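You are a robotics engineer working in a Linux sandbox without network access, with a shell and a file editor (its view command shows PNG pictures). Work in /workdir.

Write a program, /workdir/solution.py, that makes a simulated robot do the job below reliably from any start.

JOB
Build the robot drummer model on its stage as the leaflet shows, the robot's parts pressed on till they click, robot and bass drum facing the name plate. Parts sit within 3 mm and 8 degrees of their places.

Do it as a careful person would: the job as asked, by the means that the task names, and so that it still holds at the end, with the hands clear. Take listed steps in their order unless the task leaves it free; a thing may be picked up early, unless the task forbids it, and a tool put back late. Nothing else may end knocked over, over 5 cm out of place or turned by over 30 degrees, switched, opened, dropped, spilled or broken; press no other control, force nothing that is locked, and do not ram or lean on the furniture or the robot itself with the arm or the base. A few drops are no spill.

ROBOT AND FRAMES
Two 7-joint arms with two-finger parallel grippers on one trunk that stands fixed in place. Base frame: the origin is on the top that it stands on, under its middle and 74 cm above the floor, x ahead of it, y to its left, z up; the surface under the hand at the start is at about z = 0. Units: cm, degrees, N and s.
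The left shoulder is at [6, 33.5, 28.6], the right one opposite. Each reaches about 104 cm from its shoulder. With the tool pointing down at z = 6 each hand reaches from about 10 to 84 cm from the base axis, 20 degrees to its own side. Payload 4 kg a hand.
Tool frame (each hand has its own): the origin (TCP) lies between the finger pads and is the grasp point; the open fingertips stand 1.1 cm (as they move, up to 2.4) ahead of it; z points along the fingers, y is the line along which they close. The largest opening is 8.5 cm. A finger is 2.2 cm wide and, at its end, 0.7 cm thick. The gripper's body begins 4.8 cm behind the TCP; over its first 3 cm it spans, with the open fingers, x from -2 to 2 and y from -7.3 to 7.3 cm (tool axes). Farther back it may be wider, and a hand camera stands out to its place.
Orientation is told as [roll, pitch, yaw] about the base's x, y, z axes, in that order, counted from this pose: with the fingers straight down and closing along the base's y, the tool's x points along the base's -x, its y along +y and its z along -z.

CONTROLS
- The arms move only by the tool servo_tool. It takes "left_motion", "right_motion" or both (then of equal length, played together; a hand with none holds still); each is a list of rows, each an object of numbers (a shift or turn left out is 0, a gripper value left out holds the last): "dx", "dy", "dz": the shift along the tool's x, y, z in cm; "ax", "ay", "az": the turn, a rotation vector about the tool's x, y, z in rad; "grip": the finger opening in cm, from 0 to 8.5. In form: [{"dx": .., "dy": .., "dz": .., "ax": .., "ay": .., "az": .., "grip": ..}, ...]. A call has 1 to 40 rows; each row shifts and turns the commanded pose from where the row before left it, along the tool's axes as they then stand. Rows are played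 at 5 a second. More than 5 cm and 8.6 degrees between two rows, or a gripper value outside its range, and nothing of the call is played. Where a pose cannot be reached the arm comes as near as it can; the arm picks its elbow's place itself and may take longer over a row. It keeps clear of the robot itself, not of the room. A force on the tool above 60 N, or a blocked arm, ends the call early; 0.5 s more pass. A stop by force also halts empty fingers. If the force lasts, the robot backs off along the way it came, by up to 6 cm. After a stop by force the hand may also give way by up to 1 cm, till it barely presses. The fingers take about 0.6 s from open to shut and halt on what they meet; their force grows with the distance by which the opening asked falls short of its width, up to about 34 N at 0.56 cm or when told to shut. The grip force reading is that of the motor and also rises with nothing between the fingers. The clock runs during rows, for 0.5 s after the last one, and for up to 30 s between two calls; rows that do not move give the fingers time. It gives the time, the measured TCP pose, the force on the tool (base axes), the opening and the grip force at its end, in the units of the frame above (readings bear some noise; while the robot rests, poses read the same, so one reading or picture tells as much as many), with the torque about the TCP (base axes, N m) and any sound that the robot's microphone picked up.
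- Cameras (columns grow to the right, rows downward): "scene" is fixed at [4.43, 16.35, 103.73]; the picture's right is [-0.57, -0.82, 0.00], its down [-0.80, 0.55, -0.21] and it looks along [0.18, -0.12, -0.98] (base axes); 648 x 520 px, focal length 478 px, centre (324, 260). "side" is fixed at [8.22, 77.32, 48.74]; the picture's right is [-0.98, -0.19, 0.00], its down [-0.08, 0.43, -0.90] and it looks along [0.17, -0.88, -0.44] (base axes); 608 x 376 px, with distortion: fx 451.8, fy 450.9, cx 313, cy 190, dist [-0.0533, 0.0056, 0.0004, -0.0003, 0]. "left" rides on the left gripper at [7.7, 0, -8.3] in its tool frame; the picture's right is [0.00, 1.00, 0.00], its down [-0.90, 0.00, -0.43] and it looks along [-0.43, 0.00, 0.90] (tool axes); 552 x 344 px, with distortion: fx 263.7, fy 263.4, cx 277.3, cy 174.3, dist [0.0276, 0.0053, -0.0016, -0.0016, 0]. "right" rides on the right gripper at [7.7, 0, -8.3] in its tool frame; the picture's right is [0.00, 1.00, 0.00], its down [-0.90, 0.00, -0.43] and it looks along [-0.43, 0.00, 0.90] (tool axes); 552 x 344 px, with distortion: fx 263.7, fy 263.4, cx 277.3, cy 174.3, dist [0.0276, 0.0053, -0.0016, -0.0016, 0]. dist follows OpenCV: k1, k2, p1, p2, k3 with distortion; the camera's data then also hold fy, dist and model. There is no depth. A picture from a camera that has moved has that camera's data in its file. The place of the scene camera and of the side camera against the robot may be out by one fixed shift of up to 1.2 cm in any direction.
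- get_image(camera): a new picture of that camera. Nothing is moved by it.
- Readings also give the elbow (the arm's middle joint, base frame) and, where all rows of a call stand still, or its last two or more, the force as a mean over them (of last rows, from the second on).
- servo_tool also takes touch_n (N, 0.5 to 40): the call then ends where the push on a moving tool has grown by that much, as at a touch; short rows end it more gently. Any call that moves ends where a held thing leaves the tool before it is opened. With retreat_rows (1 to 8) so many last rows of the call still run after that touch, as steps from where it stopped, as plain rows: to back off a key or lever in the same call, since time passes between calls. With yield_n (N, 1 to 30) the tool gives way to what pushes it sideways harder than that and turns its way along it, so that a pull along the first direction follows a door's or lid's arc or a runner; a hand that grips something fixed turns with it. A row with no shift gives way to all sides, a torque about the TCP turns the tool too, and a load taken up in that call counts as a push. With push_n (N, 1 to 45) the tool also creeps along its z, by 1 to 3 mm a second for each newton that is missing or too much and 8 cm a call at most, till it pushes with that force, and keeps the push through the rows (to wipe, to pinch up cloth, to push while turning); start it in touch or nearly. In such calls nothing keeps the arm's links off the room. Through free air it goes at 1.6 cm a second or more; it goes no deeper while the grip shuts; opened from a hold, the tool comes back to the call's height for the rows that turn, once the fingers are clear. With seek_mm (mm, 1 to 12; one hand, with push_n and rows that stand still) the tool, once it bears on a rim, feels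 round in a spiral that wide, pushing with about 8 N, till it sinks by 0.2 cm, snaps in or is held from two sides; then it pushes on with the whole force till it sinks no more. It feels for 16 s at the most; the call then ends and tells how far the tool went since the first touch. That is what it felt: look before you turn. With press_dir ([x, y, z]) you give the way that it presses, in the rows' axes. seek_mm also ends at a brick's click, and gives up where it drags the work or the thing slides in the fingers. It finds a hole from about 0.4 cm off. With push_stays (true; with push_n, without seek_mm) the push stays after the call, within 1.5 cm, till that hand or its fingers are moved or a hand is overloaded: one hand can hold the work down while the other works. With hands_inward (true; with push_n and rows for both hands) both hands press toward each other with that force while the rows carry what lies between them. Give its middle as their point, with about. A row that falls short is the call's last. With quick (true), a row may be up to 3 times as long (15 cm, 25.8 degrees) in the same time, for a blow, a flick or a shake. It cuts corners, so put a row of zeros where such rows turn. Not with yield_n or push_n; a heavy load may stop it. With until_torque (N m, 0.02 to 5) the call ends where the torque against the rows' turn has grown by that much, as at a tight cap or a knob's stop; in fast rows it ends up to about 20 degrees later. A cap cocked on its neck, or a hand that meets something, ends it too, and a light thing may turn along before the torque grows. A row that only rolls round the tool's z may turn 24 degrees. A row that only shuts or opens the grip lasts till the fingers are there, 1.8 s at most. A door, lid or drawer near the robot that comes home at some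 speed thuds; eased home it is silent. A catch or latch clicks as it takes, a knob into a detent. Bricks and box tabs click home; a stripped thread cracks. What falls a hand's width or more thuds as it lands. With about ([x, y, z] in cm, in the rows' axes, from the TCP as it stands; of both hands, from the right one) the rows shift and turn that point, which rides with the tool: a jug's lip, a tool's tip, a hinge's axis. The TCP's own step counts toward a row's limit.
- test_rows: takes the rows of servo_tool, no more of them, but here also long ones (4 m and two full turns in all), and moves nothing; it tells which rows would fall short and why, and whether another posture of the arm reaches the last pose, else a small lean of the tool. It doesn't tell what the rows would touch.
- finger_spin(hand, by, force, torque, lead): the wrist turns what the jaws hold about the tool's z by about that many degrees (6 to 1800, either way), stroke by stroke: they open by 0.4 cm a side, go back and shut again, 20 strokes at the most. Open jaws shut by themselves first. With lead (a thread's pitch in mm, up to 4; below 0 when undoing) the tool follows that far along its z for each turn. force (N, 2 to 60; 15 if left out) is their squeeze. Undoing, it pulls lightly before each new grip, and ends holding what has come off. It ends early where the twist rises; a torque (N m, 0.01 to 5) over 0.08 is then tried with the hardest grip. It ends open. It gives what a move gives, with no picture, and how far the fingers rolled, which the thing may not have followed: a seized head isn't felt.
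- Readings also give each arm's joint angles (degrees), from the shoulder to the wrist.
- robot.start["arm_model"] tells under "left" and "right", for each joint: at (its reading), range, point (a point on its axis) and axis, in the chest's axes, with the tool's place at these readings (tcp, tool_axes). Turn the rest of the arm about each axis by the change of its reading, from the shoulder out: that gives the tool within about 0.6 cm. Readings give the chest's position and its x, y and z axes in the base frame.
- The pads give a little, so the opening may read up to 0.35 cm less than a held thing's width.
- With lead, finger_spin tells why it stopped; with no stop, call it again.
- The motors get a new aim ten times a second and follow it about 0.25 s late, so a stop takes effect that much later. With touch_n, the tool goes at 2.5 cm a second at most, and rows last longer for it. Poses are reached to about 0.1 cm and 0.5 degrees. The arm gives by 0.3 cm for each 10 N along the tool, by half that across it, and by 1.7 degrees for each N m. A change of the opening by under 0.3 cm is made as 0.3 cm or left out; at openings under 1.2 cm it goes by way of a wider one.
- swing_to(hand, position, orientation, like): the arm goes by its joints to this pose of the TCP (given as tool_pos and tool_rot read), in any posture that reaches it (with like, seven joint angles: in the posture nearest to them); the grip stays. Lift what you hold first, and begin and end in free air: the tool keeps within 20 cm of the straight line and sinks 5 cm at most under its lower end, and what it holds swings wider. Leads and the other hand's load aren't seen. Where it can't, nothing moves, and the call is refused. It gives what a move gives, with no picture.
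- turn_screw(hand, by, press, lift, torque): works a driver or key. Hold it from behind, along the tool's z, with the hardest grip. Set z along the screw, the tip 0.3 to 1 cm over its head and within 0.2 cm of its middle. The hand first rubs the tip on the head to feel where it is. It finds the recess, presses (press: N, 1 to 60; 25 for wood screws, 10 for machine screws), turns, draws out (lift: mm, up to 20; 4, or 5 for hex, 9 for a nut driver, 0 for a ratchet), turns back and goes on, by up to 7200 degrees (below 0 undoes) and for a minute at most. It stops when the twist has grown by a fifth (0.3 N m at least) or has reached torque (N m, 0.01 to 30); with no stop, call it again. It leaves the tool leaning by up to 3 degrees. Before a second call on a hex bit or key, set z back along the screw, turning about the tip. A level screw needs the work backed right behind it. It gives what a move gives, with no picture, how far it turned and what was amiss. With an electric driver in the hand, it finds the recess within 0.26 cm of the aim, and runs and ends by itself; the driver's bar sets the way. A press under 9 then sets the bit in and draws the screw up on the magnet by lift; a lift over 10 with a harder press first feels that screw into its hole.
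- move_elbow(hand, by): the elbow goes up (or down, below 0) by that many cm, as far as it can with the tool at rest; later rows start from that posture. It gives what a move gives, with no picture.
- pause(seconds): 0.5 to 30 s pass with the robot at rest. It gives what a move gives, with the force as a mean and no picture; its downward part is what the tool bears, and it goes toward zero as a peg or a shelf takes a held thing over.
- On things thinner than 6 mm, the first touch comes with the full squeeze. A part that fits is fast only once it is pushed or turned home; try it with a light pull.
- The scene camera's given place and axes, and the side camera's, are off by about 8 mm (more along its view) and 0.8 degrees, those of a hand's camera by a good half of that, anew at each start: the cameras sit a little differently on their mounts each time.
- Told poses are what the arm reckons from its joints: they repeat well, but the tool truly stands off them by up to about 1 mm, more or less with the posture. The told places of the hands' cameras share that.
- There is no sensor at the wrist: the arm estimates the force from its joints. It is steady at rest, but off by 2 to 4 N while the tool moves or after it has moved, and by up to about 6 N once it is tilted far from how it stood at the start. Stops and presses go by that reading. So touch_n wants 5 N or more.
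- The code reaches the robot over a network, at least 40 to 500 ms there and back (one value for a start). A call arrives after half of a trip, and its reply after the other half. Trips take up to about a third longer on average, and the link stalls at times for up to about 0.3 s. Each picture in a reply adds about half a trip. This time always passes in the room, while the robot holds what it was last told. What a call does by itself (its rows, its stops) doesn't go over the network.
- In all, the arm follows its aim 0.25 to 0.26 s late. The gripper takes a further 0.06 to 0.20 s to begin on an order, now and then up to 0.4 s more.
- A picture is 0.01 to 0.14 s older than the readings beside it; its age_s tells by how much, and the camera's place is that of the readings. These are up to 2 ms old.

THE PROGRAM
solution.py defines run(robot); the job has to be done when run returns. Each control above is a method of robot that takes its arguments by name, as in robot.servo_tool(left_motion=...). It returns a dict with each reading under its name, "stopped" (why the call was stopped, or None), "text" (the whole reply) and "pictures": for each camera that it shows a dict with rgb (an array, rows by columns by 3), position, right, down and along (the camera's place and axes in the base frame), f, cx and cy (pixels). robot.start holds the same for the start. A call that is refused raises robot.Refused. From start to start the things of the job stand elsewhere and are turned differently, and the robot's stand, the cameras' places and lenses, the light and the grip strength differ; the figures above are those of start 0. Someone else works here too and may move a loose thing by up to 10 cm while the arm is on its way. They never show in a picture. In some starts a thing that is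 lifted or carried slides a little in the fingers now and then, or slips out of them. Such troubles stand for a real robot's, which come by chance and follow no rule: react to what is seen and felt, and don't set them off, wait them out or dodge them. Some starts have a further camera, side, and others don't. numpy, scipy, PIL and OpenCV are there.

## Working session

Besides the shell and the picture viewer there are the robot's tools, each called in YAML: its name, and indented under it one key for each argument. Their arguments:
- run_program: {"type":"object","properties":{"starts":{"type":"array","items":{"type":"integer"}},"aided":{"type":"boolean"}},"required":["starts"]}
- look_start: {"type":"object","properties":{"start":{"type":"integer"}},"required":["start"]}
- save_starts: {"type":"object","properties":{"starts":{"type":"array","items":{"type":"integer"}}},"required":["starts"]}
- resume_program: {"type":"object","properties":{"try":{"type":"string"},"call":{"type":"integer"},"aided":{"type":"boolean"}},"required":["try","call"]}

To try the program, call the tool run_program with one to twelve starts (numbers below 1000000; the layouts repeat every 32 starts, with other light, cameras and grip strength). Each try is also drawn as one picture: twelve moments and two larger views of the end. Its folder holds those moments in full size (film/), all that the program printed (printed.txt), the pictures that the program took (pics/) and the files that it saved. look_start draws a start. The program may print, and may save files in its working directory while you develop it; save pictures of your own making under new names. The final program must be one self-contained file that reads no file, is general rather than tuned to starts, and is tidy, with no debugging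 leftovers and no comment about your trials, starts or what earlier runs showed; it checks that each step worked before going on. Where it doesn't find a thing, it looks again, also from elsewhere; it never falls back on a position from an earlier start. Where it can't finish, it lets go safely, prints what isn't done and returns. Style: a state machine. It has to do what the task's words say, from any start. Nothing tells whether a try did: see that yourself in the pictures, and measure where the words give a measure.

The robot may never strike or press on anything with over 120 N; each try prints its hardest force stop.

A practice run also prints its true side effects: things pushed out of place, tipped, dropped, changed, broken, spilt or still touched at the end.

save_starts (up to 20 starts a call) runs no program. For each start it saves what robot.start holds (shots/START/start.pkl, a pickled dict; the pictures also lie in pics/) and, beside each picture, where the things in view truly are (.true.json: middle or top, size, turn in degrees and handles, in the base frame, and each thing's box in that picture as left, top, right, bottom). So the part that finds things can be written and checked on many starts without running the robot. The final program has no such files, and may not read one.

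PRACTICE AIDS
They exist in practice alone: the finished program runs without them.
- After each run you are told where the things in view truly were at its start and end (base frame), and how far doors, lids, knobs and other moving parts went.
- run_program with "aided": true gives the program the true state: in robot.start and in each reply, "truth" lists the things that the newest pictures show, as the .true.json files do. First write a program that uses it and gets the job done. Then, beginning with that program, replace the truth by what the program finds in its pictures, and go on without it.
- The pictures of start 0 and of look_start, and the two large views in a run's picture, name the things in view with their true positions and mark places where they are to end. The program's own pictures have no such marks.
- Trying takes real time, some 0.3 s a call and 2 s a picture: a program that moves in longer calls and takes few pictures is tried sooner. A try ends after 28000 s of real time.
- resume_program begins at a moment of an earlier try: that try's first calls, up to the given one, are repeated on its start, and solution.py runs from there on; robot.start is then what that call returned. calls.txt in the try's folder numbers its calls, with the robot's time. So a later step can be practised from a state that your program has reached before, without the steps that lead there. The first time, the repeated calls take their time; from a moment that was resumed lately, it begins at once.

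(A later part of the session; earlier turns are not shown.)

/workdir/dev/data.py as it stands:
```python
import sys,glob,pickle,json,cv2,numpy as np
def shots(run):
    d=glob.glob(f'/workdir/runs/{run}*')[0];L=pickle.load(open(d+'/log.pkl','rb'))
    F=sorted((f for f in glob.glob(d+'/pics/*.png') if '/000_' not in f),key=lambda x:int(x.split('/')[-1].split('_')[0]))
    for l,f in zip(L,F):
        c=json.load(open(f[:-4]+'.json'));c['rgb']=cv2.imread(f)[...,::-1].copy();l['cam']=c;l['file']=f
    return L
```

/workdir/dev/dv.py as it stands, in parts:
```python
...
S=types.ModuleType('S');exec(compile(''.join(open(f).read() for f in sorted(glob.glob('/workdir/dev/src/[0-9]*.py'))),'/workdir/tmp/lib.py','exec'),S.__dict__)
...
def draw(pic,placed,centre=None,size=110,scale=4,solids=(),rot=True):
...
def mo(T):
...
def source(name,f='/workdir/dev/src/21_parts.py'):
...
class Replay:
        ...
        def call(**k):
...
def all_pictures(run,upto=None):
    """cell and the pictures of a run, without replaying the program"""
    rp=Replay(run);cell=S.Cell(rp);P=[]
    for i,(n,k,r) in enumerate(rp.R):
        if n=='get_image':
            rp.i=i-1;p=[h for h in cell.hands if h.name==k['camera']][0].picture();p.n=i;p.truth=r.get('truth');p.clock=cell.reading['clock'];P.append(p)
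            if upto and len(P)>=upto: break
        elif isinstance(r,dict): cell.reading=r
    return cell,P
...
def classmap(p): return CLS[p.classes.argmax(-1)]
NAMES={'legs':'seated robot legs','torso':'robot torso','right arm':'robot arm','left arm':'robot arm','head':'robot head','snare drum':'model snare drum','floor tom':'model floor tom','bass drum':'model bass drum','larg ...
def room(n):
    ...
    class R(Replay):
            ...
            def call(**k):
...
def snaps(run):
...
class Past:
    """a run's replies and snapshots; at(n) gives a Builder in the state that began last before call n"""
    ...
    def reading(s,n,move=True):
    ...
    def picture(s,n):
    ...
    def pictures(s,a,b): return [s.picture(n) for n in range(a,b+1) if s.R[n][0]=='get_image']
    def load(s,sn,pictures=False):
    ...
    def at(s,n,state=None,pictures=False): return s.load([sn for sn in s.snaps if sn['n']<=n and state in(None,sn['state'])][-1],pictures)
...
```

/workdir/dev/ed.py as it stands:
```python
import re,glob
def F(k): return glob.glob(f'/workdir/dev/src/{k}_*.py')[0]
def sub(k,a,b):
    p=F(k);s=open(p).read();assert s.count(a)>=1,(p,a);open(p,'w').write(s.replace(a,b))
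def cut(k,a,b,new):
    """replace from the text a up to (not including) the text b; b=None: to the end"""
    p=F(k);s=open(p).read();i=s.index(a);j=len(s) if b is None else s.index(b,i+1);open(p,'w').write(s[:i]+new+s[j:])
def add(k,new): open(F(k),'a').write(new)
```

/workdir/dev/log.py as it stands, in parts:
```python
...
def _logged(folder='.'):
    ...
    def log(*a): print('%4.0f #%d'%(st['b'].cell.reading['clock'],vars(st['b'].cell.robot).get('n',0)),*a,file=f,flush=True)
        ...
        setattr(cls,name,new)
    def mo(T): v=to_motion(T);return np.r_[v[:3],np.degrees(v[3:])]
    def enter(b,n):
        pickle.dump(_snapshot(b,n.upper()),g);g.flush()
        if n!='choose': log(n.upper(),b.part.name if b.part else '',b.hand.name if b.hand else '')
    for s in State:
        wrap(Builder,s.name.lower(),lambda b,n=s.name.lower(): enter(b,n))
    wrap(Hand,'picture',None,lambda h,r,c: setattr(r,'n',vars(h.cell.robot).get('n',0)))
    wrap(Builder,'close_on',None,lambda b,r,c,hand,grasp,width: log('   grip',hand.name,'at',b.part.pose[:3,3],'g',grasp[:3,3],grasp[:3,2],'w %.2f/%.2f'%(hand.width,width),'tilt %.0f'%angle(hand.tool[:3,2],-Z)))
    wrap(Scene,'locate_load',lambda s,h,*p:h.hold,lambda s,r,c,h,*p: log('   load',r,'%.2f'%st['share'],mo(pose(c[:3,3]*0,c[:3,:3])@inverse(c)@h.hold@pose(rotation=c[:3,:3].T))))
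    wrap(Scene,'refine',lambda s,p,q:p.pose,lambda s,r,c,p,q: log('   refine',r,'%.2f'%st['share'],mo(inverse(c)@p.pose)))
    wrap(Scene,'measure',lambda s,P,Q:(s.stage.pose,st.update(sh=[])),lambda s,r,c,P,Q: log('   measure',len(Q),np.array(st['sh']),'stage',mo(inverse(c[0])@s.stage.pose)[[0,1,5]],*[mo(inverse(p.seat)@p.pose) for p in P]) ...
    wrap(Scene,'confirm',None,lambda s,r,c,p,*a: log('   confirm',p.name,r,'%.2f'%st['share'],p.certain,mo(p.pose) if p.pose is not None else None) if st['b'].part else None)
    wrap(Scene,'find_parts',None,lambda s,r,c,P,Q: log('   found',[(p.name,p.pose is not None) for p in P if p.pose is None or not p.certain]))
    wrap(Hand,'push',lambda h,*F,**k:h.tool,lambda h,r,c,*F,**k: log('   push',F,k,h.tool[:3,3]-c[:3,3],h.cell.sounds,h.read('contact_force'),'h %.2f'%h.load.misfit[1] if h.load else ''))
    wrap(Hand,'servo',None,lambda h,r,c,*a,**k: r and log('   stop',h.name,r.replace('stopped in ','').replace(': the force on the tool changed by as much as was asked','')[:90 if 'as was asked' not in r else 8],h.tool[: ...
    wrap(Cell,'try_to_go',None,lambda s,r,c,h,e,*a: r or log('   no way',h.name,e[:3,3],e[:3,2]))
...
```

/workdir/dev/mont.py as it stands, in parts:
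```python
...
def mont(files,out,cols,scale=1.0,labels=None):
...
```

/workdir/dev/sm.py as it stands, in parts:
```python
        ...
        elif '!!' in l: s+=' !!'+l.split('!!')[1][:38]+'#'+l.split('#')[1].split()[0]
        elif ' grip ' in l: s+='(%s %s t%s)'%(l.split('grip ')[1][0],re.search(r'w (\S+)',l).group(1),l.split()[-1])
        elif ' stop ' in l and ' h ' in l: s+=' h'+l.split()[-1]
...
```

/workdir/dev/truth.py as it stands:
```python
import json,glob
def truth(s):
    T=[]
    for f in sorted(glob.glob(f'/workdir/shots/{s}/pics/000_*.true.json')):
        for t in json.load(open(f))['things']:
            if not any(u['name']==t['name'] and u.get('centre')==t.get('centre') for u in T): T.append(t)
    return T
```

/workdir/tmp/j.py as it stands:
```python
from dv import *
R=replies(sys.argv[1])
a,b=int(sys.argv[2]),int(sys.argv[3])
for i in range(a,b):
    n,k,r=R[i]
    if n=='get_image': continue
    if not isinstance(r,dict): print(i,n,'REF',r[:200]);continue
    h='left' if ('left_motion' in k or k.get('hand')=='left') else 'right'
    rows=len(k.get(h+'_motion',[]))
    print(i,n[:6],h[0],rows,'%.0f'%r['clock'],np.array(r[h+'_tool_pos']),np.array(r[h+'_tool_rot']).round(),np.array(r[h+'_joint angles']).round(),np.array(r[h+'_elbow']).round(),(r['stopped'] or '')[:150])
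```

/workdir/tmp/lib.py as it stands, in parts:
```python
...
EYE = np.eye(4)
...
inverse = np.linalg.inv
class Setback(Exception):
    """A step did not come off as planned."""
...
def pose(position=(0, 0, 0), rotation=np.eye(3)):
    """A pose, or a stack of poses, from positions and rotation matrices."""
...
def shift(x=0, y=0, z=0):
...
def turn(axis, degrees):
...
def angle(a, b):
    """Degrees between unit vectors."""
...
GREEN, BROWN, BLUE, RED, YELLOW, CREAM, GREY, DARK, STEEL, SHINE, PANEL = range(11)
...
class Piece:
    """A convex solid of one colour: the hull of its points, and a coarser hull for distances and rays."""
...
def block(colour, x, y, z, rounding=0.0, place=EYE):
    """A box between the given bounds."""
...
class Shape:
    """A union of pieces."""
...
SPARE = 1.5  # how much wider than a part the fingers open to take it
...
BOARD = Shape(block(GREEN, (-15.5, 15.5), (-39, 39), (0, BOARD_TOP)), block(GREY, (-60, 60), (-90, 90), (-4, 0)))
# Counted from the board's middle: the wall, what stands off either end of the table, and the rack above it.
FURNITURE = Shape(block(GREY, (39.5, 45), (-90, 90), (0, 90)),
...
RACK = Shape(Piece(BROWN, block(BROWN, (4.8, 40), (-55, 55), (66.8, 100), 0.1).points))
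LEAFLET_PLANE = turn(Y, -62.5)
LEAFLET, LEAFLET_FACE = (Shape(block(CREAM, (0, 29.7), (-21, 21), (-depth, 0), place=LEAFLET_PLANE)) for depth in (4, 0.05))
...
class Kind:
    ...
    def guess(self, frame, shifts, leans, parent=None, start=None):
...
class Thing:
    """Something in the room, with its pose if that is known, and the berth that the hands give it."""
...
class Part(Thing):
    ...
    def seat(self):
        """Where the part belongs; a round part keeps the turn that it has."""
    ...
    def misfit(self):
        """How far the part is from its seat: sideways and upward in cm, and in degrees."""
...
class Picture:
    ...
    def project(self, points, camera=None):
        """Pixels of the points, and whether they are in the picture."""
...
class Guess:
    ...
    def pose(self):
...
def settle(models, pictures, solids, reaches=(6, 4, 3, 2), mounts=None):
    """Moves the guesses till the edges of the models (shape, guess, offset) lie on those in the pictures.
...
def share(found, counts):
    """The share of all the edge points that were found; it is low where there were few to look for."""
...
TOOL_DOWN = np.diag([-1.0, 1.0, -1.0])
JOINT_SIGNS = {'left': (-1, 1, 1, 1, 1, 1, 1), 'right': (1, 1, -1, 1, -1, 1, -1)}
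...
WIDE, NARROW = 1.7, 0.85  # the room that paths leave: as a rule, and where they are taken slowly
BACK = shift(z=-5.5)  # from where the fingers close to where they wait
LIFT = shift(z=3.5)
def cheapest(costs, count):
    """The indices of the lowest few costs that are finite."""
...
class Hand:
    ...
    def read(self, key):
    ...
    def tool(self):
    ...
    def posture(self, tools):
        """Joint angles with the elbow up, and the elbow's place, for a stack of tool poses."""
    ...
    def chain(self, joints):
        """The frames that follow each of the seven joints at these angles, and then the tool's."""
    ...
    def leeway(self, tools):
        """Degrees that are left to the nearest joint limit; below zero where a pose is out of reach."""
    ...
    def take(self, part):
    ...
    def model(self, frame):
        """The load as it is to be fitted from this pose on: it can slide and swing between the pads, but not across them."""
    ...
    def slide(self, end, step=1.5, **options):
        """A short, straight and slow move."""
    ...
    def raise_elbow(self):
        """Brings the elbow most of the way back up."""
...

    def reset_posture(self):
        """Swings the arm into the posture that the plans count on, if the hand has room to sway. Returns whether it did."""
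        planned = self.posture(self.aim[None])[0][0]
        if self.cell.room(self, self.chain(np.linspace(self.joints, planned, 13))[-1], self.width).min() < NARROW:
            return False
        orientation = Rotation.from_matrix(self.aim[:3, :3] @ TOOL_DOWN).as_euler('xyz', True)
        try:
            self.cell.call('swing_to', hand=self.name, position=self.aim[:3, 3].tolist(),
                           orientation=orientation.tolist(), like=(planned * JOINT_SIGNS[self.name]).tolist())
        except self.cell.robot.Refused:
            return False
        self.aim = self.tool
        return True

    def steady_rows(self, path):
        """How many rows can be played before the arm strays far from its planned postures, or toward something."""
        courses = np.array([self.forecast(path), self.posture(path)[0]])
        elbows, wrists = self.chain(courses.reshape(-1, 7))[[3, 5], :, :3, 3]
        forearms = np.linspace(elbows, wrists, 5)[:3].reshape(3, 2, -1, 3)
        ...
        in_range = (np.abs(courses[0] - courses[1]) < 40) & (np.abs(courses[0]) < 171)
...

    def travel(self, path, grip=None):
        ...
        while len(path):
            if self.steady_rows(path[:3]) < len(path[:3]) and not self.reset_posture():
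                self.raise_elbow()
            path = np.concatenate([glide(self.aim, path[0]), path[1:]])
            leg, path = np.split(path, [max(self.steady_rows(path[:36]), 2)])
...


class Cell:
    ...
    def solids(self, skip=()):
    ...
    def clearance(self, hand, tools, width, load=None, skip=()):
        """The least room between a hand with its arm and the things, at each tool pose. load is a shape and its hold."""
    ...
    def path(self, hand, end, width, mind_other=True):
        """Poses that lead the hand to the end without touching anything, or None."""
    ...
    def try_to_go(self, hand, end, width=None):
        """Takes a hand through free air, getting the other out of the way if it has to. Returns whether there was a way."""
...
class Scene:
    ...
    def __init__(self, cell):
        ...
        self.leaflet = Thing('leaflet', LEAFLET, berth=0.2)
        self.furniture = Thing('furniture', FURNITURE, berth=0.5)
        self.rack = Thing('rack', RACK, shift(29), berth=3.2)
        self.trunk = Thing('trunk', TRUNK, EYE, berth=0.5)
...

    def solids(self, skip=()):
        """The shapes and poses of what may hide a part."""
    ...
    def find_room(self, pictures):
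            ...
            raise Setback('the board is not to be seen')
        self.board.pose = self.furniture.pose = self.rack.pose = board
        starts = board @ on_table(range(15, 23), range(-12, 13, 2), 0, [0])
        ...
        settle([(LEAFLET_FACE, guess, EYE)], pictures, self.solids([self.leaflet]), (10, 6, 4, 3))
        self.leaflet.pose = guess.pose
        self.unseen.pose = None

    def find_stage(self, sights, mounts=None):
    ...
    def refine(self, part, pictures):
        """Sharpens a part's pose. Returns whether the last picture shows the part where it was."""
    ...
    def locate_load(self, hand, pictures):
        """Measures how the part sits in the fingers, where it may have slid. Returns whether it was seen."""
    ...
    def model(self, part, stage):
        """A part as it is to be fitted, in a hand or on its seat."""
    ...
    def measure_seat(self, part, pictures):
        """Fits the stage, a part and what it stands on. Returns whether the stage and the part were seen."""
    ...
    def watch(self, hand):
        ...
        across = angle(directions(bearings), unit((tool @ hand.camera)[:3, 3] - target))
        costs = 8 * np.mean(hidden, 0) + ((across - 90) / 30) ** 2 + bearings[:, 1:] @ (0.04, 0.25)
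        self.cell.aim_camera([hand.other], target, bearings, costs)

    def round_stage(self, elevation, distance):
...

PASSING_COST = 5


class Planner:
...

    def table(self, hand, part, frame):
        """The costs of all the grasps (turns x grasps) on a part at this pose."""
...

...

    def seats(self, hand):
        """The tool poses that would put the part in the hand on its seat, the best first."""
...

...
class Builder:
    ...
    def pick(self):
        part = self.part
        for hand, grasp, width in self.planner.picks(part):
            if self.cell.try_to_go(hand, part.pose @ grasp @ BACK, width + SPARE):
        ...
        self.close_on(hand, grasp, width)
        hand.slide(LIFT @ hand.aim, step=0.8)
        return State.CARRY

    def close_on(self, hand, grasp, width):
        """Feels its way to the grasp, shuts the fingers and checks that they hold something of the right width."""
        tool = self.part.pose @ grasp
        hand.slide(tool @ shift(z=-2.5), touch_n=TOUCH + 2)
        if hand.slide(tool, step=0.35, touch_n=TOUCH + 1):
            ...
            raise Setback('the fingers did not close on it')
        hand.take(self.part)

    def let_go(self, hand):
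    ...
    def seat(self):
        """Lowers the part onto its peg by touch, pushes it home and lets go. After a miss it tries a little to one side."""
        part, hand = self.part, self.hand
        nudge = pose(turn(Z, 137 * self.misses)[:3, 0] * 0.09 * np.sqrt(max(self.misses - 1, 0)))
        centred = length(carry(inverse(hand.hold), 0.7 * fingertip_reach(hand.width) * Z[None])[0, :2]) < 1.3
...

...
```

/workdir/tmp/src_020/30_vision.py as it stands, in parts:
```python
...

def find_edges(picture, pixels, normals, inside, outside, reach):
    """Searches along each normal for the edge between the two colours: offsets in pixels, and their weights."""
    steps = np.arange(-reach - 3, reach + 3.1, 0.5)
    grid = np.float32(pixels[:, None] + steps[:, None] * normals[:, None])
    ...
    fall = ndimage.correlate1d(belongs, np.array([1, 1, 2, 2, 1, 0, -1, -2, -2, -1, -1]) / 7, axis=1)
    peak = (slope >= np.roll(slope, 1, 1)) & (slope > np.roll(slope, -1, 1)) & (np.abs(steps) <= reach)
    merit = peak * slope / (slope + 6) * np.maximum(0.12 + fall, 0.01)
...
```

```bash
cd /workdir && cat > tmp/k.py <<'E'
from dv import *
p=Past('023_start2');ims=[]
for n,st in ((337,'SEAT'),(441,'CHECK')):
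    b=p.at(n,st);part=b.part
    for k in ((336,337) if st=='SEAT' else (442,443)):
        pic=p.picture(k);c=pic.project(part.seat[None,:3,3]+(0,0,1))[0][0]
        ims.append(draw(pic,[(part.shape,part.pose),(part.parent.shape,part.parent.pose)],centre=c,size=130,scale=4.5,rot=False))
        ims.append(draw(pic,[],centre=c,size=130,scale=4.5,rot=False))
mont(ims,'/workdir/tmp/a.png',4)
for r in ('023_start9','023_start2','023_start21','023_start5','023_start8','022_start11','022_start4','022_start6','022_start7'):
    s=[x for x in snaps(r) if x['state']=='CHOOSE'][0];d={t['name']:t['pose'] for t in s['things']}
    print(r,d['board'][:2,3],d['leaflet'][:2,3],mo(d['leaflet'])[5])
E
dev/py tmp/k.py
```

```text
023_start9 [30.98 -1.31] [48.79 -2.59] -0.17964683343096685
023_start2 [35.   -2.52] [53.78 -2.64] -0.21822826778750884
023_start21 [34.58 -7.49] [54.25 -0.36] 1.197647107517028
023_start5 [34.33 -7.55] [54.33 -7.85] -0.5833647630311305
023_start8 [34.32 -7.88] [54.   -6.04] -0.9636714946588884Traceback (most recent call last):
  File "/workdir/tmp/k.py", line 12, in <module>
    print(r,d['board'][:2,3],d['leaflet'][:2,3],mo(d['leaflet'])[5])
            ~~~~~~~~~~^^^^^^
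TypeError: 'NoneType' object is not subscriptable
```

View /workdir/tmp/a.png

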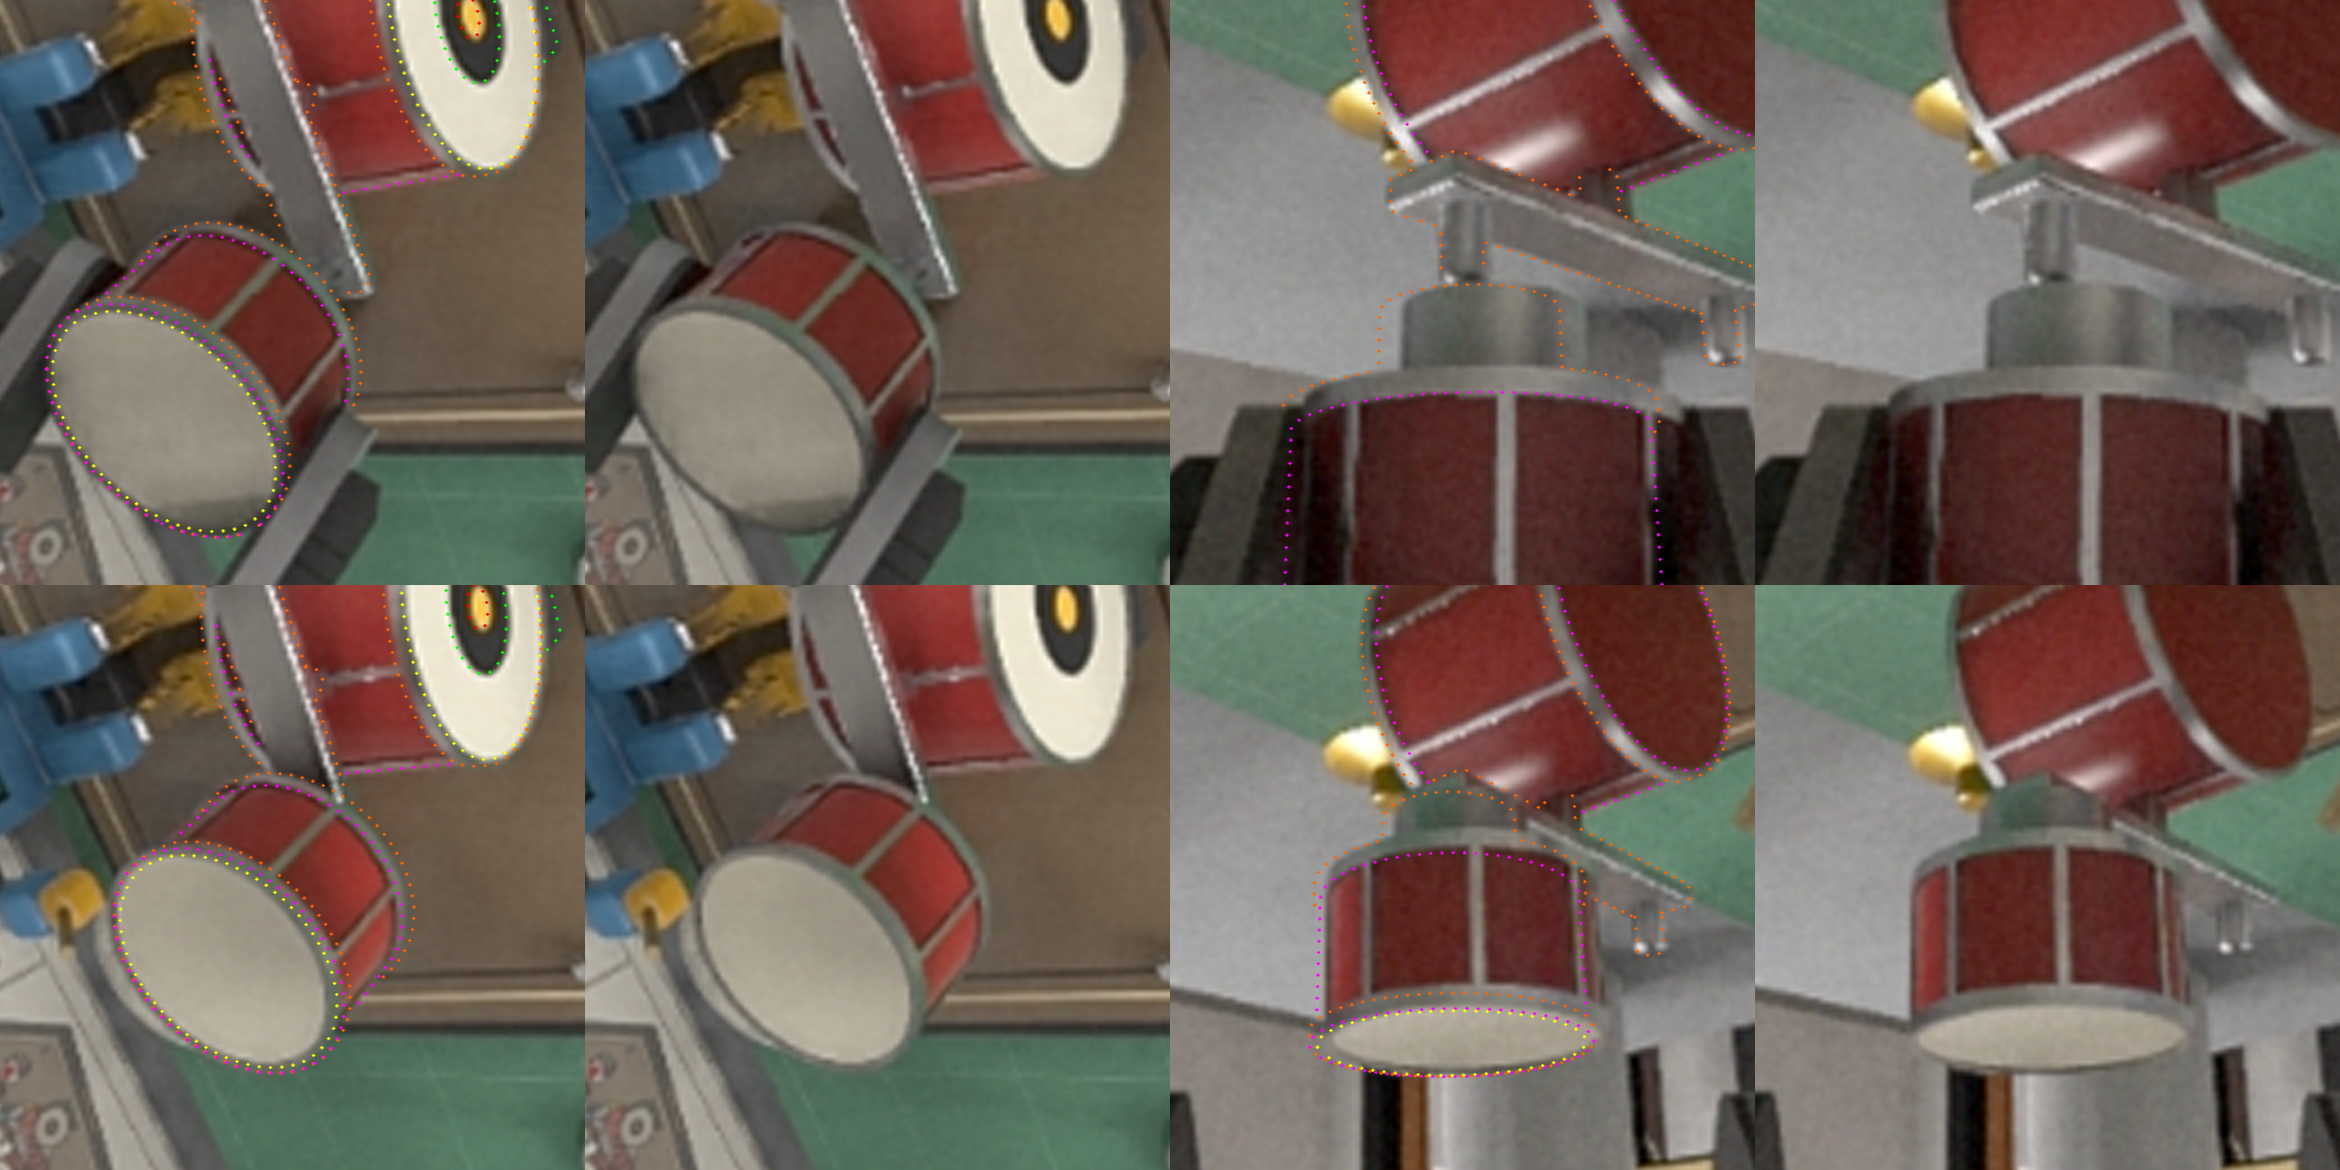

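```bash
cd /workdir && sed -n '/PICK large tom/,/SEAT large tom/p' runs/023_start2/log.txt | grep "load" | cut -c1-190; cat > tmp/k.py <<'E'
from dv import *
p=Past('023_start2')
for n,st,ks in ((327,'CARRY',(328,)),(331,'LINE_UP',(332,333)),(337,'SEAT',(336,337))):
    b=p.at(n,st);part=b.part;h=b.hand;sc=b.scene;P=[p.picture(k) for k in ks]
    print(st,'first',mo(h.first_hold),'now',mo(h.hold))
    for reaches in ((7,4,3,2),(4,3,2),(3,2,2)):
        out=[]
        for dy in (-.3,-.15,0,.15,.3):
            m=h.model(h.tool@S.shift(y=dy)@h.first_hold);s=S.share(*S.settle([m],P,sc.solids([part]),reaches))
            out.append('%.2f:%s'%(s,mo(m[1].change)[:3]))
        print(reaches,*out)
E
dev/py tmp/k.py
```

```text
 675 #328    load True 0.24 [-0.41 -0.2   0.33  0.71 -2.26 -0.07]
 686 #333    load True 0.36 [ 0.19  0.02 -0.15  0.24  0.35 -0.39]
 690 #337    load True 0.34 [ 0.05  0.02 -0.05 -0.33  0.24  0.18]
CARRY first [   1.61   -0.01    3.11  100.7  -100.98  -41.76] now [   1.61   -0.01    3.11  100.7  -100.98  -41.76]
(7, 4, 3, 2) 0.29:[-0.29 -0.16  0.27] 0.29:[-0.29 -0.16  0.27] 0.29:[-0.29 -0.16  0.27] 0.26:[-0.23  0.02  0.22] 0.27:[-0.39  0.35  0.49]
(4, 3, 2) 0.27:[-0.26 -0.17  0.25] 0.29:[-0.27 -0.16  0.25] 0.25:[-0.24  0.02  0.23] 0.23:[-0.27  0.02  0.28] 0.23:[-0.3   0.02  0.33]
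(3, 2, 2) 0.27:[-0.27 -0.16  0.25] 0.27:[-0.27 -0.16  0.25] 0.24:[-0.24  0.02  0.24] 0.24:[-0.25  0.02  0.24] 0.23:[-0.33  0.02  0.37]
LINE_UP first [   1.61   -0.01    3.11  100.7  -100.98  -41.76] now [   1.2    -0.21    3.45  102.6  -102.48  -40.77]
(7, 4, 3, 2) 0.35:[-0.11 -0.12  0.13] 0.35:[-0.11 -0.12  0.13] 0.36:[-0.11 -0.12  0.13] 0.36:[-0.09  0.06  0.12] 0.36:[-0.1   0.07  0.13]
(4, 3, 2) 0.36:[-0.11 -0.12  0.13] 0.36:[-0.11 -0.12  0.13] 0.36:[-0.09  0.05  0.12] 0.36:[-0.09  0.06  0.12] 0.36:[-0.09  0.06  0.13]
(3, 2, 2) 0.34:[-0.1  -0.12  0.12] 0.35:[-0.11 -0.12  0.13] 0.36:[-0.1   0.05  0.13] 0.36:[-0.1   0.06  0.13] 0.33:[-0.1   0.06  0.13]
SEAT first [   1.61   -0.01    3.11  100.7  -100.98  -41.76] now [   1.39   -0.15    3.25  102.05 -103.16  -41.51]
(7, 4, 3, 2) 0.34:[-0.1  -0.11  0.09] 0.34:[-0.1  -0.11  0.09] 0.34:[-0.11 -0.11  0.1 ] 0.34:[-0.1   0.06  0.1 ] 0.33:[-0.1   0.06  0.1 ]
(4, 3, 2) 0.35:[-0.1  -0.11  0.09] 0.34:[-0.1  -0.11  0.09] 0.32:[-0.11  0.05  0.11] 0.34:[-0.1   0.06  0.1 ] 0.34:[-0.1   0.06  0.1 ]
(3, 2, 2) 0.34:[-0.1  -0.11  0.09] 0.34:[-0.11 -0.11  0.1 ] 0.32:[-0.09 -0.04  0.08] 0.33:[-0.1   0.06  0.1 ] 0.29:[-0.1   0.06  0.1 ]
```

```bash
cd /workdir && python3 dev/sm.py '02[023]_*' | grep -o "h0\.[3-9][0-9] p12>[-0-9.]*" | sort | uniq -c | awk '{printf "%s %s x%s; ",$2,$3,$1}'; echo; python3 dev/bias.py '02[23]_*' | tail -20; cat > tmp/ev.py <<'E'
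"""post-seat pictures: fit from perturbed holds, report sideways error"""
from dv import *
import os
def cases(runs):
    for run in runs:
        p=Past(run);L=open(f'/workdir/runs/{run}/log.txt').read().split('\n')
        for i,sn in enumerate(p.snaps):
            if sn['state']=='SEAT' and p.snaps[i+1]['state']=='CHECK':
                end=p.snaps[i+1]['n'];ks=[k for k in range(sn['n']+1,end) if p.R[k][0]=='get_image'][-2:]
                if len(ks)<2: continue
                b=p.load(sn);p.reading(ks[0]);yield run,b,[p.picture(k) for k in ks]
def evaluate(runs,variants,only=None):
    out={k:{} for k in variants}
    for run,b,P in cases(runs):
        part,h,sc=b.part,b.hand,b.scene
        if only and not any(o in part.name for o in only): continue
        keep=[(t,t.pose) for t in b.cell.things]
        for name,setup in variants.items():
            setup();errs=[]
            for dy in (-.15,.15):
                for t,T in keep: t.pose=T
                part.pose=h.tool@S.shift(y=dy)@h.hold
                sc.locate_load(h,P);sc.measure_seat(part,P);errs.append(part.misfit[0])
            out[name].setdefault(part.name.replace("large cymbal's ",'').replace("small cymbal's ",'').replace('left ','').replace('right ',''),[]).extend(errs)
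        for t,T in keep: t.pose=T
    for name,d in out.items(): print(name,*['%s %.3f/%.2f'%(k[:9],np.mean(v),np.max(v)) for k,v in d.items()],sep=' | ')
    return out
E
```

```text
h0.65 p12>0.39 x1; h0.66 p12>0.46 x1; h0.66 p12>0.48 x1; h0.68 p12>0.40 x1; h0.69 p12>0.47 x1; h0.70 p12>0.48 x1; h0.71 p12>0.50 x1; h0.72 p12>0.04 x1; h0.72 p12>0.32 x1; h0.73 p12>0.44 x1; h0.77 p12>0.09 x1; h0.77 p12>0.58 x1; h0.82 p12>0.76 x1; h0.84 p12>-0.04 x1; h0.85 p12>0.57 x1; h0.85 p12>0.78 x1; h0.86 p12>0.83 x1; h0.86 p12>0.84 x1; h0.87 p12>0.72 x1; h0.87 p12>0.83 x1; h0.88 p12>-0.02 x1; h0.90 p12>0.85 x1; h0.91 p12>0.85 x1; h0.91 p12>0.86 x1; h0.91 p12>0.90 x1; h0.92 p12>0.86 x1; h0.92 p12>0.87 x1; h0.93 p12>0.88 x1; h0.94 p12>0.87 x1; h0.95 p12>0.87 x1; h0.95 p12>0.94 x1; h0.96 p12>0.06 x1; h0.96 p12>0.95 x1; 
snare drum            hits 11/11 S [0.01 0.   0.  ] ±[0.02 0.02 0.02] C [-0.01 -0.01  0.  ] ±[0.03 0.02 0.03] [-0.02  0.03  0.  ]
floor tom             hits 11/12 S [-0.01  0.04 -0.02] ±[0.04 0.03 0.03] C [-0.01  0.01 -0.04] ±[0.02 0.03 0.02] [0.14 0.06 0.  ]
bass drum             hits 11/11 S [-0.02  0.02  0.06] ±[0.04 0.02 0.02] C [0.01 0.04 0.04] ±[0.04 0.03 0.02] [ 0.28  0.05 -0.08]
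large tom             hits 11/21 S [ 0.03 -0.02 -0.06] ±[0.06 0.07 0.03] C [ 0.   -0.04 -0.06] ±[0.02 0.04 0.02] [-0.25 -0.02  0.  ]
small tom             hits 11/12 S [ 0.    0.01 -0.03] ±[0.04 0.04 0.02] C [-0.02  0.01 -0.05] ±[0.03 0.03 0.02] [0.15 0.23 0.  ]
large cymbal's stand  hits 11/11 S [-0.01  0.    0.03] ±[0.03 0.04 0.03] C [ 0.   -0.01  0.02] ±[0.03 0.03 0.02] [-0.09 -0.09  0.  ]
small cymbal's stand  hits 11/11 S [ 0.   -0.01  0.04] ±[0.02 0.03 0.03] C [0.   0.01 0.02] ±[0.02 0.03 0.03] [-0.07 -0.08  0.  ]
large cymbal          hits 10/10 S [ 0.02  0.02 -0.05] ±[0.04 0.03 0.01] C [ 0.01  0.01 -0.03] ±[0.02 0.02 0.02] [ 0.04 -0.04  0.  ]
small cymbal          hits 10/10 S [ 0.01  0.   -0.04] ±[0.02 0.03 0.02] C [-0.01  0.02 -0.03] ±[0.03 0.02 0.01] [-0.1  -0.13  0.  ]
legs                  hits 10/10 S [-0.01  0.01  0.01] ±[0.01 0.02 0.01] C [-0.01  0.01  0.03] ±[0.01 0.02 0.02] [-0.14 -0.03 -0.07]
torso                 hits 9/9 S [ 0.01 -0.02 -0.01] ±[0.02 0.01 0.02] C [ 0.   -0.01 -0.01] ±[0.01 0.01 0.02] [0.52 0.24 0.22]
right arm             hits 9/9 S [-0.01  0.    0.1 ] ±[0.03 0.01 0.01] C [-0.01  0.    0.1 ] ±[0.01 0.01 0.08] [1.82 0.21 0.01]
left arm              hits 7/9 S [0.   0.   0.11] ±[0.02 0.02 0.03] C [0.   0.01 0.11] ±[0.01 0.02 0.08] [ 2.12 -0.24  0.06]
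head                  hits 9/9 S [-0.02  0.01  0.04] ±[0.03 0.03 0.05] C [ 0.   -0.01  0.08] ±[0.02 0.02 0.03] [ 0.    0.04 -0.01]
```

```bash
cd /workdir && cat > tmp/k.py <<'E'
sys_path=__import__('sys').path.insert(0,'/workdir/tmp')
from ev import *
import inspect
src=source('find_edges','/workdir/dev/src/30_vision.py')
def variant(*subs):
    s=src
    for a,b in subs:
        assert a in s,a
        s=s.replace(a,b)
    return lambda: exec(s,S.__dict__)
A=("    peak = (slope","""    beyond = ndimage.maximum_filter1d(belongs, 8, axis=1)[:, np.minimum(np.arange(len(steps)) + 9, len(steps) - 1)]
    fall *= 1 - beyond * ((outside < 0) & (inside == RED))[:, None]
    peak = (slope""")
B=("    peak = (slope","""    beyond = ndimage.maximum_filter1d(belongs, 8, axis=1)[:, np.minimum(np.arange(len(steps)) + 9, len(steps) - 1)]
    fall *= 1 - beyond * ((outside < 0))[:, None]
    peak = (slope""")
W=("np.arange(-reach - 3, reach + 3.1, 0.5)","np.arange(-reach - 3, reach + 6.1, 0.5)")
evaluate(sys.argv[1:],{'base':variant(),'red ':variant(A,W),'all ':variant(B,W)})
E
(dev/py tmp/k.py 023_start2 023_start5 023_start8 022_start4 > tmp/o1.txt 2>&1 & sleep 2; dev/py tmp/k.py 023_start9 023_start21 022_start7 022_start15 > tmp/o2.txt 2>&1; wait); cat tmp/o1.txt tmp/o2.txt
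```

```text
base | legs 0.029/0.04 | torso 0.017/0.03 | arm 0.027/0.05 | head 0.027/0.04 | snare dru 0.031/0.04 | floor tom 0.049/0.07 | bass drum 0.057/0.08 | large tom 0.104/0.23 | small tom 0.057/0.08 | stand 0.036/0.07 | large cym 0.052/0.07 | small cym 0.020/0.04
red  | legs 0.029/0.04 | torso 0.017/0.03 | arm 0.027/0.05 | head 0.027/0.04 | snare dru 0.030/0.04 | floor tom 0.042/0.06 | bass drum 0.057/0.08 | large tom 0.082/0.14 | small tom 0.086/0.31 | stand 0.036/0.07 | large cym 0.052/0.07 | small cym 0.020/0.04
all  | legs 0.031/0.04 | torso 0.017/0.03 | arm 0.026/0.05 | head 0.029/0.04 | snare dru 0.027/0.04 | floor tom 0.043/0.06 | bass drum 0.058/0.08 | large tom 0.081/0.13 | small tom 0.058/0.07 | stand 0.037/0.08 | large cym 0.052/0.07 | small cym 0.022/0.04
base | legs 0.028/0.05 | torso 0.037/0.06 | arm 0.029/0.04 | head 0.055/0.08 | snare dru 0.037/0.05 | floor tom 0.053/0.09 | bass drum 0.036/0.05 | large tom 0.059/0.08 | small tom 0.052/0.14 | stand 0.029/0.05 | large cym 0.057/0.09 | small cym 0.031/0.05
red  | legs 0.028/0.05 | torso 0.037/0.06 | arm 0.029/0.04 | head 0.055/0.08 | snare dru 0.037/0.05 | floor tom 0.051/0.09 | bass drum 0.036/0.05 | large tom 0.058/0.08 | small tom 0.053/0.16 | stand 0.029/0.05 | large cym 0.057/0.09 | small cym 0.031/0.05
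all  | legs 0.028/0.05 | torso 0.038/0.06 | arm 0.029/0.04 | head 0.065/0.09 | snare dru 0.035/0.04 | floor tom 0.053/0.10 | bass drum 0.040/0.06 | large tom 0.059/0.09 | small tom 0.049/0.14 | stand 0.030/0.05 | large cym 0.058/0.09 | small cym 0.029/0.05
```

```bash
cd /workdir && grep -n -A16 "#575 PICK large cymbal" runs/023_start9/log.txt | cut -c1-170; dev/py tmp/j.py 023_start9 575 584 | cut -c1-220; dev/py dev/pv.py 023_start9 577 578 583 584
```

```text
345:1127 #575 PICK large cymbal right
346-1137 #578    refine True 0.75 [ 0.02  0.   -0.02  0.08 -0.2   0.  ]
347-1143 #582   !! the fingers did not close on it
348-1143 #582 RECOVER large cymbal left
349-1145 #585    measure 2 [0.67] stage [-0.06  0.03 -0.01]
350-1145 #585 FIND large cymbal left
351-1153 #589    confirm large cymbal False 0.04 False [ 18.74  14.55   0.87  -0.34   0.06 -50.8 ]
352-1153 #589    confirm large cymbal False 0.07 False [ 18.74  14.55   0.87  -0.34   0.06 -50.8 ]
353-1153 #589    confirm large cymbal True 0.83 True [24.15 21.3   0.91 -0.22 -0.1  95.45]
354-1153 #589    found []
355-1153 #589 PICK large cymbal left
356-1156 #591    refine True 0.66 [ 0.01 -0.01 -0.05  0.1  -0.02 -0.  ]
357-1161 #594    grip left at [24.16 21.31  0.86] g [-0.34 -0.41  3.23] [ 0.17  0.2  -0.97] w 1.28/1.30 tilt 15
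358-1162 #595 CARRY large cymbal left
359-1162 #596    load True 0.64 [-0.04 -0.06 -0.02  0.26 -0.33  0.  ]
360-1181 #599    watch [-17.57  -0.07  18.62] own [ 9.4  -2.57 12.78]
361-1181 #599 LINE_UP large cymbal left
576 servo_ r 13 1132 [ 32.08 -37.99  24.06] [   0.   -0. -170.] [  9.  -2.  20. 121.   1.  60.  20.] [  5. -34.  71.] 
577 servo_ l 24 1137 [19.7  12.96  9.49] [  0. -15. 119.] [ 64.  24.  10. 127.  -4.  44.   9.] [14. 18. 67.] 
579 servo_ l 3 1139 [19.31 13.58  6.52] [  0. -15. 119.] [ 63.  28.   9. 130.  -5.  37.  10.] [16. 15. 66.] 
580 servo_ l 8 1141 [19.   14.16  4.09] [  0. -15. 119.] [ 62.  32.   8. 132.  -6.  31.  11.] [17. 13. 64.] 
581 servo_ l 1 1142 [19.01 14.16  4.1 ] [  1. -15. 119.] [ 62.  32.   8. 132.  -6.  31.  12.] [17. 14. 64.] 
582 servo_ l 1 1143 [19.01 14.15  4.1 ] [  1. -15. 119.] [ 62.  32.   8. 132.  -6.  31.  12.] [17. 14. 64.] 
583 servo_ l 6 1145 [19.68 13.05  8.9 ] [  0. -15. 119.] [ 63.  25.   9. 128.  -4.  42.   9.] [14. 17. 67.] 
```

```bash
cd /workdir && cat > tmp/e.py <<'E'
from ed import *
# edges
sub(30,"np.arange(-reach - 3, reach + 3.1, 0.5)","np.arange(-reach - 3, reach + 6.1, 0.5)")
sub(30,"    peak = (slope","""    beyond = ndimage.maximum_filter1d(belongs, 8, axis=1)[:, np.minimum(np.arange(len(steps)) + 9, len(steps) - 1)]
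    fall *= 1 - beyond * (outside < 0)[:, None]
    peak = (slope""")
# room tied to the leaflet
sub(50,"self.board.pose = self.furniture.pose = self.rack.pose = board","self.board.pose = board")
sub(50,"""        self.leaflet.pose = guess.pose
""","""        self.leaflet.pose = guess.pose
        self.furniture.pose = self.rack.pose = shift(np.clip(guess.pose[0, 3], *board[0, 3] + (16, 22)), board[1, 3])
""")
sub(50,"Thing('furniture', FURNITURE, berth=0.5)","Thing('furniture', FURNITURE, berth=1)")
sub(50,"Thing('rack', RACK, shift(29), berth=3.2)","Thing('rack', RACK, shift(48.5), berth=3.2)")
cut(21,"# Counted from the board's middle","LEAFLET_PLANE =",'''# Counted from the leaflet's foot and the board's middle line: the wall, what stands at the table's ends, the rack above.
FURNITURE = Shape(block(GREY, (20, 26), (-90, 90), (0, 90)),
                  block(CREAM, (-33, 0), (47.6, 80), (0, 9.2)), block(CREAM, (-34.5, 19), (-85, -47.6), (0, 4)))
RACK = Shape(Piece(BROWN, block(BROWN, (-14.7, 20), (-55, 55), (66.8, 100), 0.1).points))
''')
# posture
cut(40,"    def reset_posture(self):","    def steady_rows",'''    def reset_posture(self):
        """Swings the arm into the very posture that the plans count on."""
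        like = self.posture(self.aim[None])[0][0] * JOINT_SIGNS[self.name]
        orientation = Rotation.from_matrix(self.aim[:3, :3] @ TOOL_DOWN).as_euler('xyz', True)
        with contextlib.suppress(self.cell.robot.Refused):
            self.cell.call('swing_to', hand=self.name, position=self.aim[:3, 3].tolist(),
                           orientation=orientation.tolist(), like=like.tolist())
        self.aim = self.tool

    def mend_posture(self):
        """Resets the posture where the hand has room to sway meanwhile, and elsewhere raises the elbow."""
        sway = self.chain(np.linspace(self.joints, self.posture(self.aim[None])[0][0], 9))[-1]
        if self.cell.room(self, sway, self.width).min() > NARROW:
            self.reset_posture()
        self.raise_elbow()

''')
sub(40,""" and not self.reset_posture():
                self.raise_elbow()""",""":
                self.mend_posture()""")
sub(40,"""                self.raise_elbow()
                path = np.concatenate([leg""","""                self.mend_posture()
                path = np.concatenate([leg""")
# watch
sub(50,"""bearings[:, 1:] @ (0.04, 0.25)
""","""bearings[:, 1:] @ (0.04, 0.25)
        costs += part.tries * self.random.random(len(costs))
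""")
sub(70,"0.09 * np.sqrt(max(self.misses - 1, 0))","(0.13 + 0.012 * self.misses) * (self.misses > 1)")
# leaning picks
cut(60,"    def table(self, hand, part, frame):","    def seats(self, hand):",'''    def table(self, hand, part, frame, lean=EYE, slack=0.0):
        """The costs of all the grasps (turns x grasps) on a part at this pose."""
        grasps, widths, _ = part.kind.grasps
        tools = frame @ part.kind.spins[:, None] @ grasps @ lean
        costs = self.costs(hand, tools.reshape(-1, 4, 4), np.tile(widths, len(tools)), part, slack)
        return costs.reshape(tools.shape[:2])

    def picks(self, part):
        """Ways to pick a part up, the best first: a hand, its grasp, its lean out of that grasp, and the width."""
        grasps, widths, costs = part.kind.grasps
        grasps = (part.kind.spins[:, None] @ grasps).reshape(-1, 4, 4)
        widths = np.tile(widths, len(part.kind.spins))
        at_seat = {hand: self.table(hand, part, part.seat, slack=0.1).min(0) for hand in self.cell.hands}
        for slack, leans in itertools.product((0, 0.3), (LEANS[:1], LEANS[1:])):
            tables = [(hand, lean, self.table(hand, part, part.pose, lean, slack) + costs
                       + self.random.random(len(costs)) * part.tries) for hand in at_seat for lean in leans]
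            options = [((table + at_seat[hand]).flat[index], hand, lean, index)
                       for hand, lean, table in tables for index in cheapest((table + at_seat[hand]).ravel(), 4)]
            if min((option[0] for option in options), default=np.inf) > 7 + PASSING_COST:
                for (hand, lean, table), width in itertools.product(tables, np.unique(widths)):
                    for index in cheapest(np.where(widths == width, table.ravel(), np.inf), 4):
                        meetings = self.meetings(hand, part, inverse(grasps[index]), width, at_seat[hand.other])
                        onward = meetings[0][0] if meetings else 30
                        options.append((table.flat[index] + PASSING_COST + onward, hand, lean, index))
            for _, hand, lean, index in sorted(options, key=lambda option: option[0])[:8]:
                yield hand, grasps[index], lean, widths[index]

''')
sub(60,"PASSING_COST = 5\n","PASSING_COST = 5\nLEANS = shift(z=1.9) @ turn(X, [0, -12, 12]) @ shift(z=-1.9)  # of the fingers across their pads\n")
cut(70,"        for hand, grasp, width in self.planner.picks(part):","        hand.slide(LIFT @ hand.aim, step=0.8)",'''        for hand, grasp, lean, width in self.planner.picks(part):
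            if self.cell.try_to_go(hand, part.pose @ grasp @ lean @ BACK, width + SPARE):
                break
        else:
            raise Setback('there is no way to grip it')
        self.hand, part.certain = hand, False
        self.passes = self.misses = self.stumbles = 0
        if not self.scene.refine(part, [*part.pictures[:3], hand.picture()]):
            raise Setback('it is not where it was')
        self.close_on(hand, grasp, width, lean)
''')
sub(70,'''    def close_on(self, hand, grasp, width):
        """Feels its way to the grasp, shuts the fingers and checks that they hold something of the right width."""
        tool = self.part.pose @ grasp
''','''    def close_on(self, hand, grasp, width, lean=EYE):
        """Feels its way to the grasp, shuts the fingers, which squares the part to them, and checks their width."""
        tool = self.part.pose @ grasp @ lean
''')
sub(70,'''        hand.take(self.part)
''','''        self.part.pose = tool @ inverse(grasp)
        hand.take(self.part)
''')
E
dev/py tmp/e.py; sed -i "s/lambda b,r,c,hand,grasp,width: log('   grip',hand.name/lambda b,r,c,hand,grasp,width,lean=EYE: log('   grip',hand.name+('' if np.allclose(lean,EYE) else '-LEAN')/" dev/log.py; sed -i "s/l.split('grip ')\[1\]\[0\]/l.split('grip ')[1][0]+'-lean'*('LEAN' in l)/" dev/sm.py
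cat > tmp/k.py <<'E'
from dv import *
for run,n in (('023_start9',168),('023_start21',None)):
    p=Past(run)
    n=n or [s['n'] for s in p.snaps if s['state']=='PICK' and s['part']==3][0]
    b=p.at(n,'PICK');part=b.part;sc=b.scene
    sc.furniture.pose=sc.rack.pose=S.shift(sc.leaflet.pose[0,3],sc.board.pose[1,3])
    t=time.time()
    for k,(h,g,l,w) in enumerate(b.planner.picks(part)):
        T=part.pose@g@l;path=b.cell.path(h,T@S.BACK,w+S.SPARE,False)
        print(k,h.name,w,mo(l)[3],T[:3,3],'tilt %.0f'%S.angle(T[:3,2],-S.Z),'lee %.0f'%h.leeway(T[None])[0],'clear %.2f'%b.cell.clearance(h,T[None],w+S.SPARE,skip=[part])[0],path is not None and len(path),'%.0fs'%(time.time()-t))
        if k>10: break
E
dev/py tmp/k.py
```

```text
0 right 1.55 0.0 [ 23.39 -41.38   2.43] tilt 42 lee 23 clear -0.13 46 1s
1 right 1.25 0.0 [ 25.88 -41.1    2.33] tilt 42 lee 28 clear -0.24 73 2s
2 right 1.55 0.0 [ 23.59 -41.37   2.65] tilt 42 lee 23 clear -0.15 56 2s
3 right 1.25 0.0 [ 26.08 -41.09   2.55] tilt 42 lee 28 clear -0.04 47 2s
4 left 1.55 -12.000000000000002 [ 21.89 -41.06   3.  ] tilt 13 lee 14 clear -0.23 84 3s
5 left 1.55 12.000000000000002 [ 21.87 -41.06   2.7 ] tilt 13 lee 14 clear -0.28 107 4s
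6 left 1.55 12.000000000000002 [ 21.89 -41.06   3.  ] tilt 13 lee 14 clear -0.26 134 5s
7 left 1.55 12.000000000000002 [ 22.35 -41.03   3.24] tilt 18 lee 7 clear -0.26 61 5s
8 left 1.55 -12.000000000000002 [ 22.35 -41.03   3.24] tilt 18 lee 7 clear -0.30 57 5s
9 right 1.25 -12.000000000000002 [ 24.88 -41.54   3.14] tilt 17 lee 6 clear -0.01 25 5s
10 right 1.25 12.000000000000002 [ 24.88 -41.54   3.14] tilt 17 lee 6 clear -0.01 41 5s
11 left 1.55 -12.000000000000002 [ 21.87 -41.06   2.7 ] tilt 13 lee 14 clear -0.28 62 6s
0 left 1.25 -12.000000000000002 [ 15.87 -34.97   2.99] tilt 13 lee 27 clear 0.10 24 0s
1 left 1.25 -12.000000000000002 [ 15.9  -34.99   3.29] tilt 13 lee 26 clear 0.40 26 1s
2 left 1.25 -12.000000000000002 [ 16.29 -35.21   3.2 ] tilt 20 lee 10 clear 0.22 26 1s
3 right 1.55 0.0 [ 18.94 -36.93   2.72] tilt 37 lee 10 clear -0.20 15 1s
4 right 1.55 -12.000000000000002 [ 19.1  -36.57   2.69] tilt 38 lee 11 clear -0.29 17 2s
5 left 1.55 -12.000000000000002 [ 18.1  -36.02   2.84] tilt 13 lee 20 clear -0.15 27 2s
6 left 1.55 -12.000000000000002 [ 17.79 -35.85   2.85] tilt 12 lee 34 clear -0.26 28 2s
7 right 1.55 -12.000000000000002 [ 19.26 -36.65   2.93] tilt 38 lee 12 clear -0.09 17 2s
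8 left 1.55 -12.000000000000002 [ 18.13 -36.04   3.13] tilt 13 lee 20 clear -0.28 25 2s
9 right 1.55 12.000000000000002 [ 18.88 -37.35   2.93] tilt 38 lee 10 clear -0.22 16 2s
10 left 1.55 -12.000000000000002 [ 17.76 -35.84   3.44] tilt 12 lee 34 clear -0.17 28 2s
11 left 1.25 -12.000000000000002 [ 15.87 -34.97   2.99] tilt 13 lee 27 clear 0.10 28 2s
```

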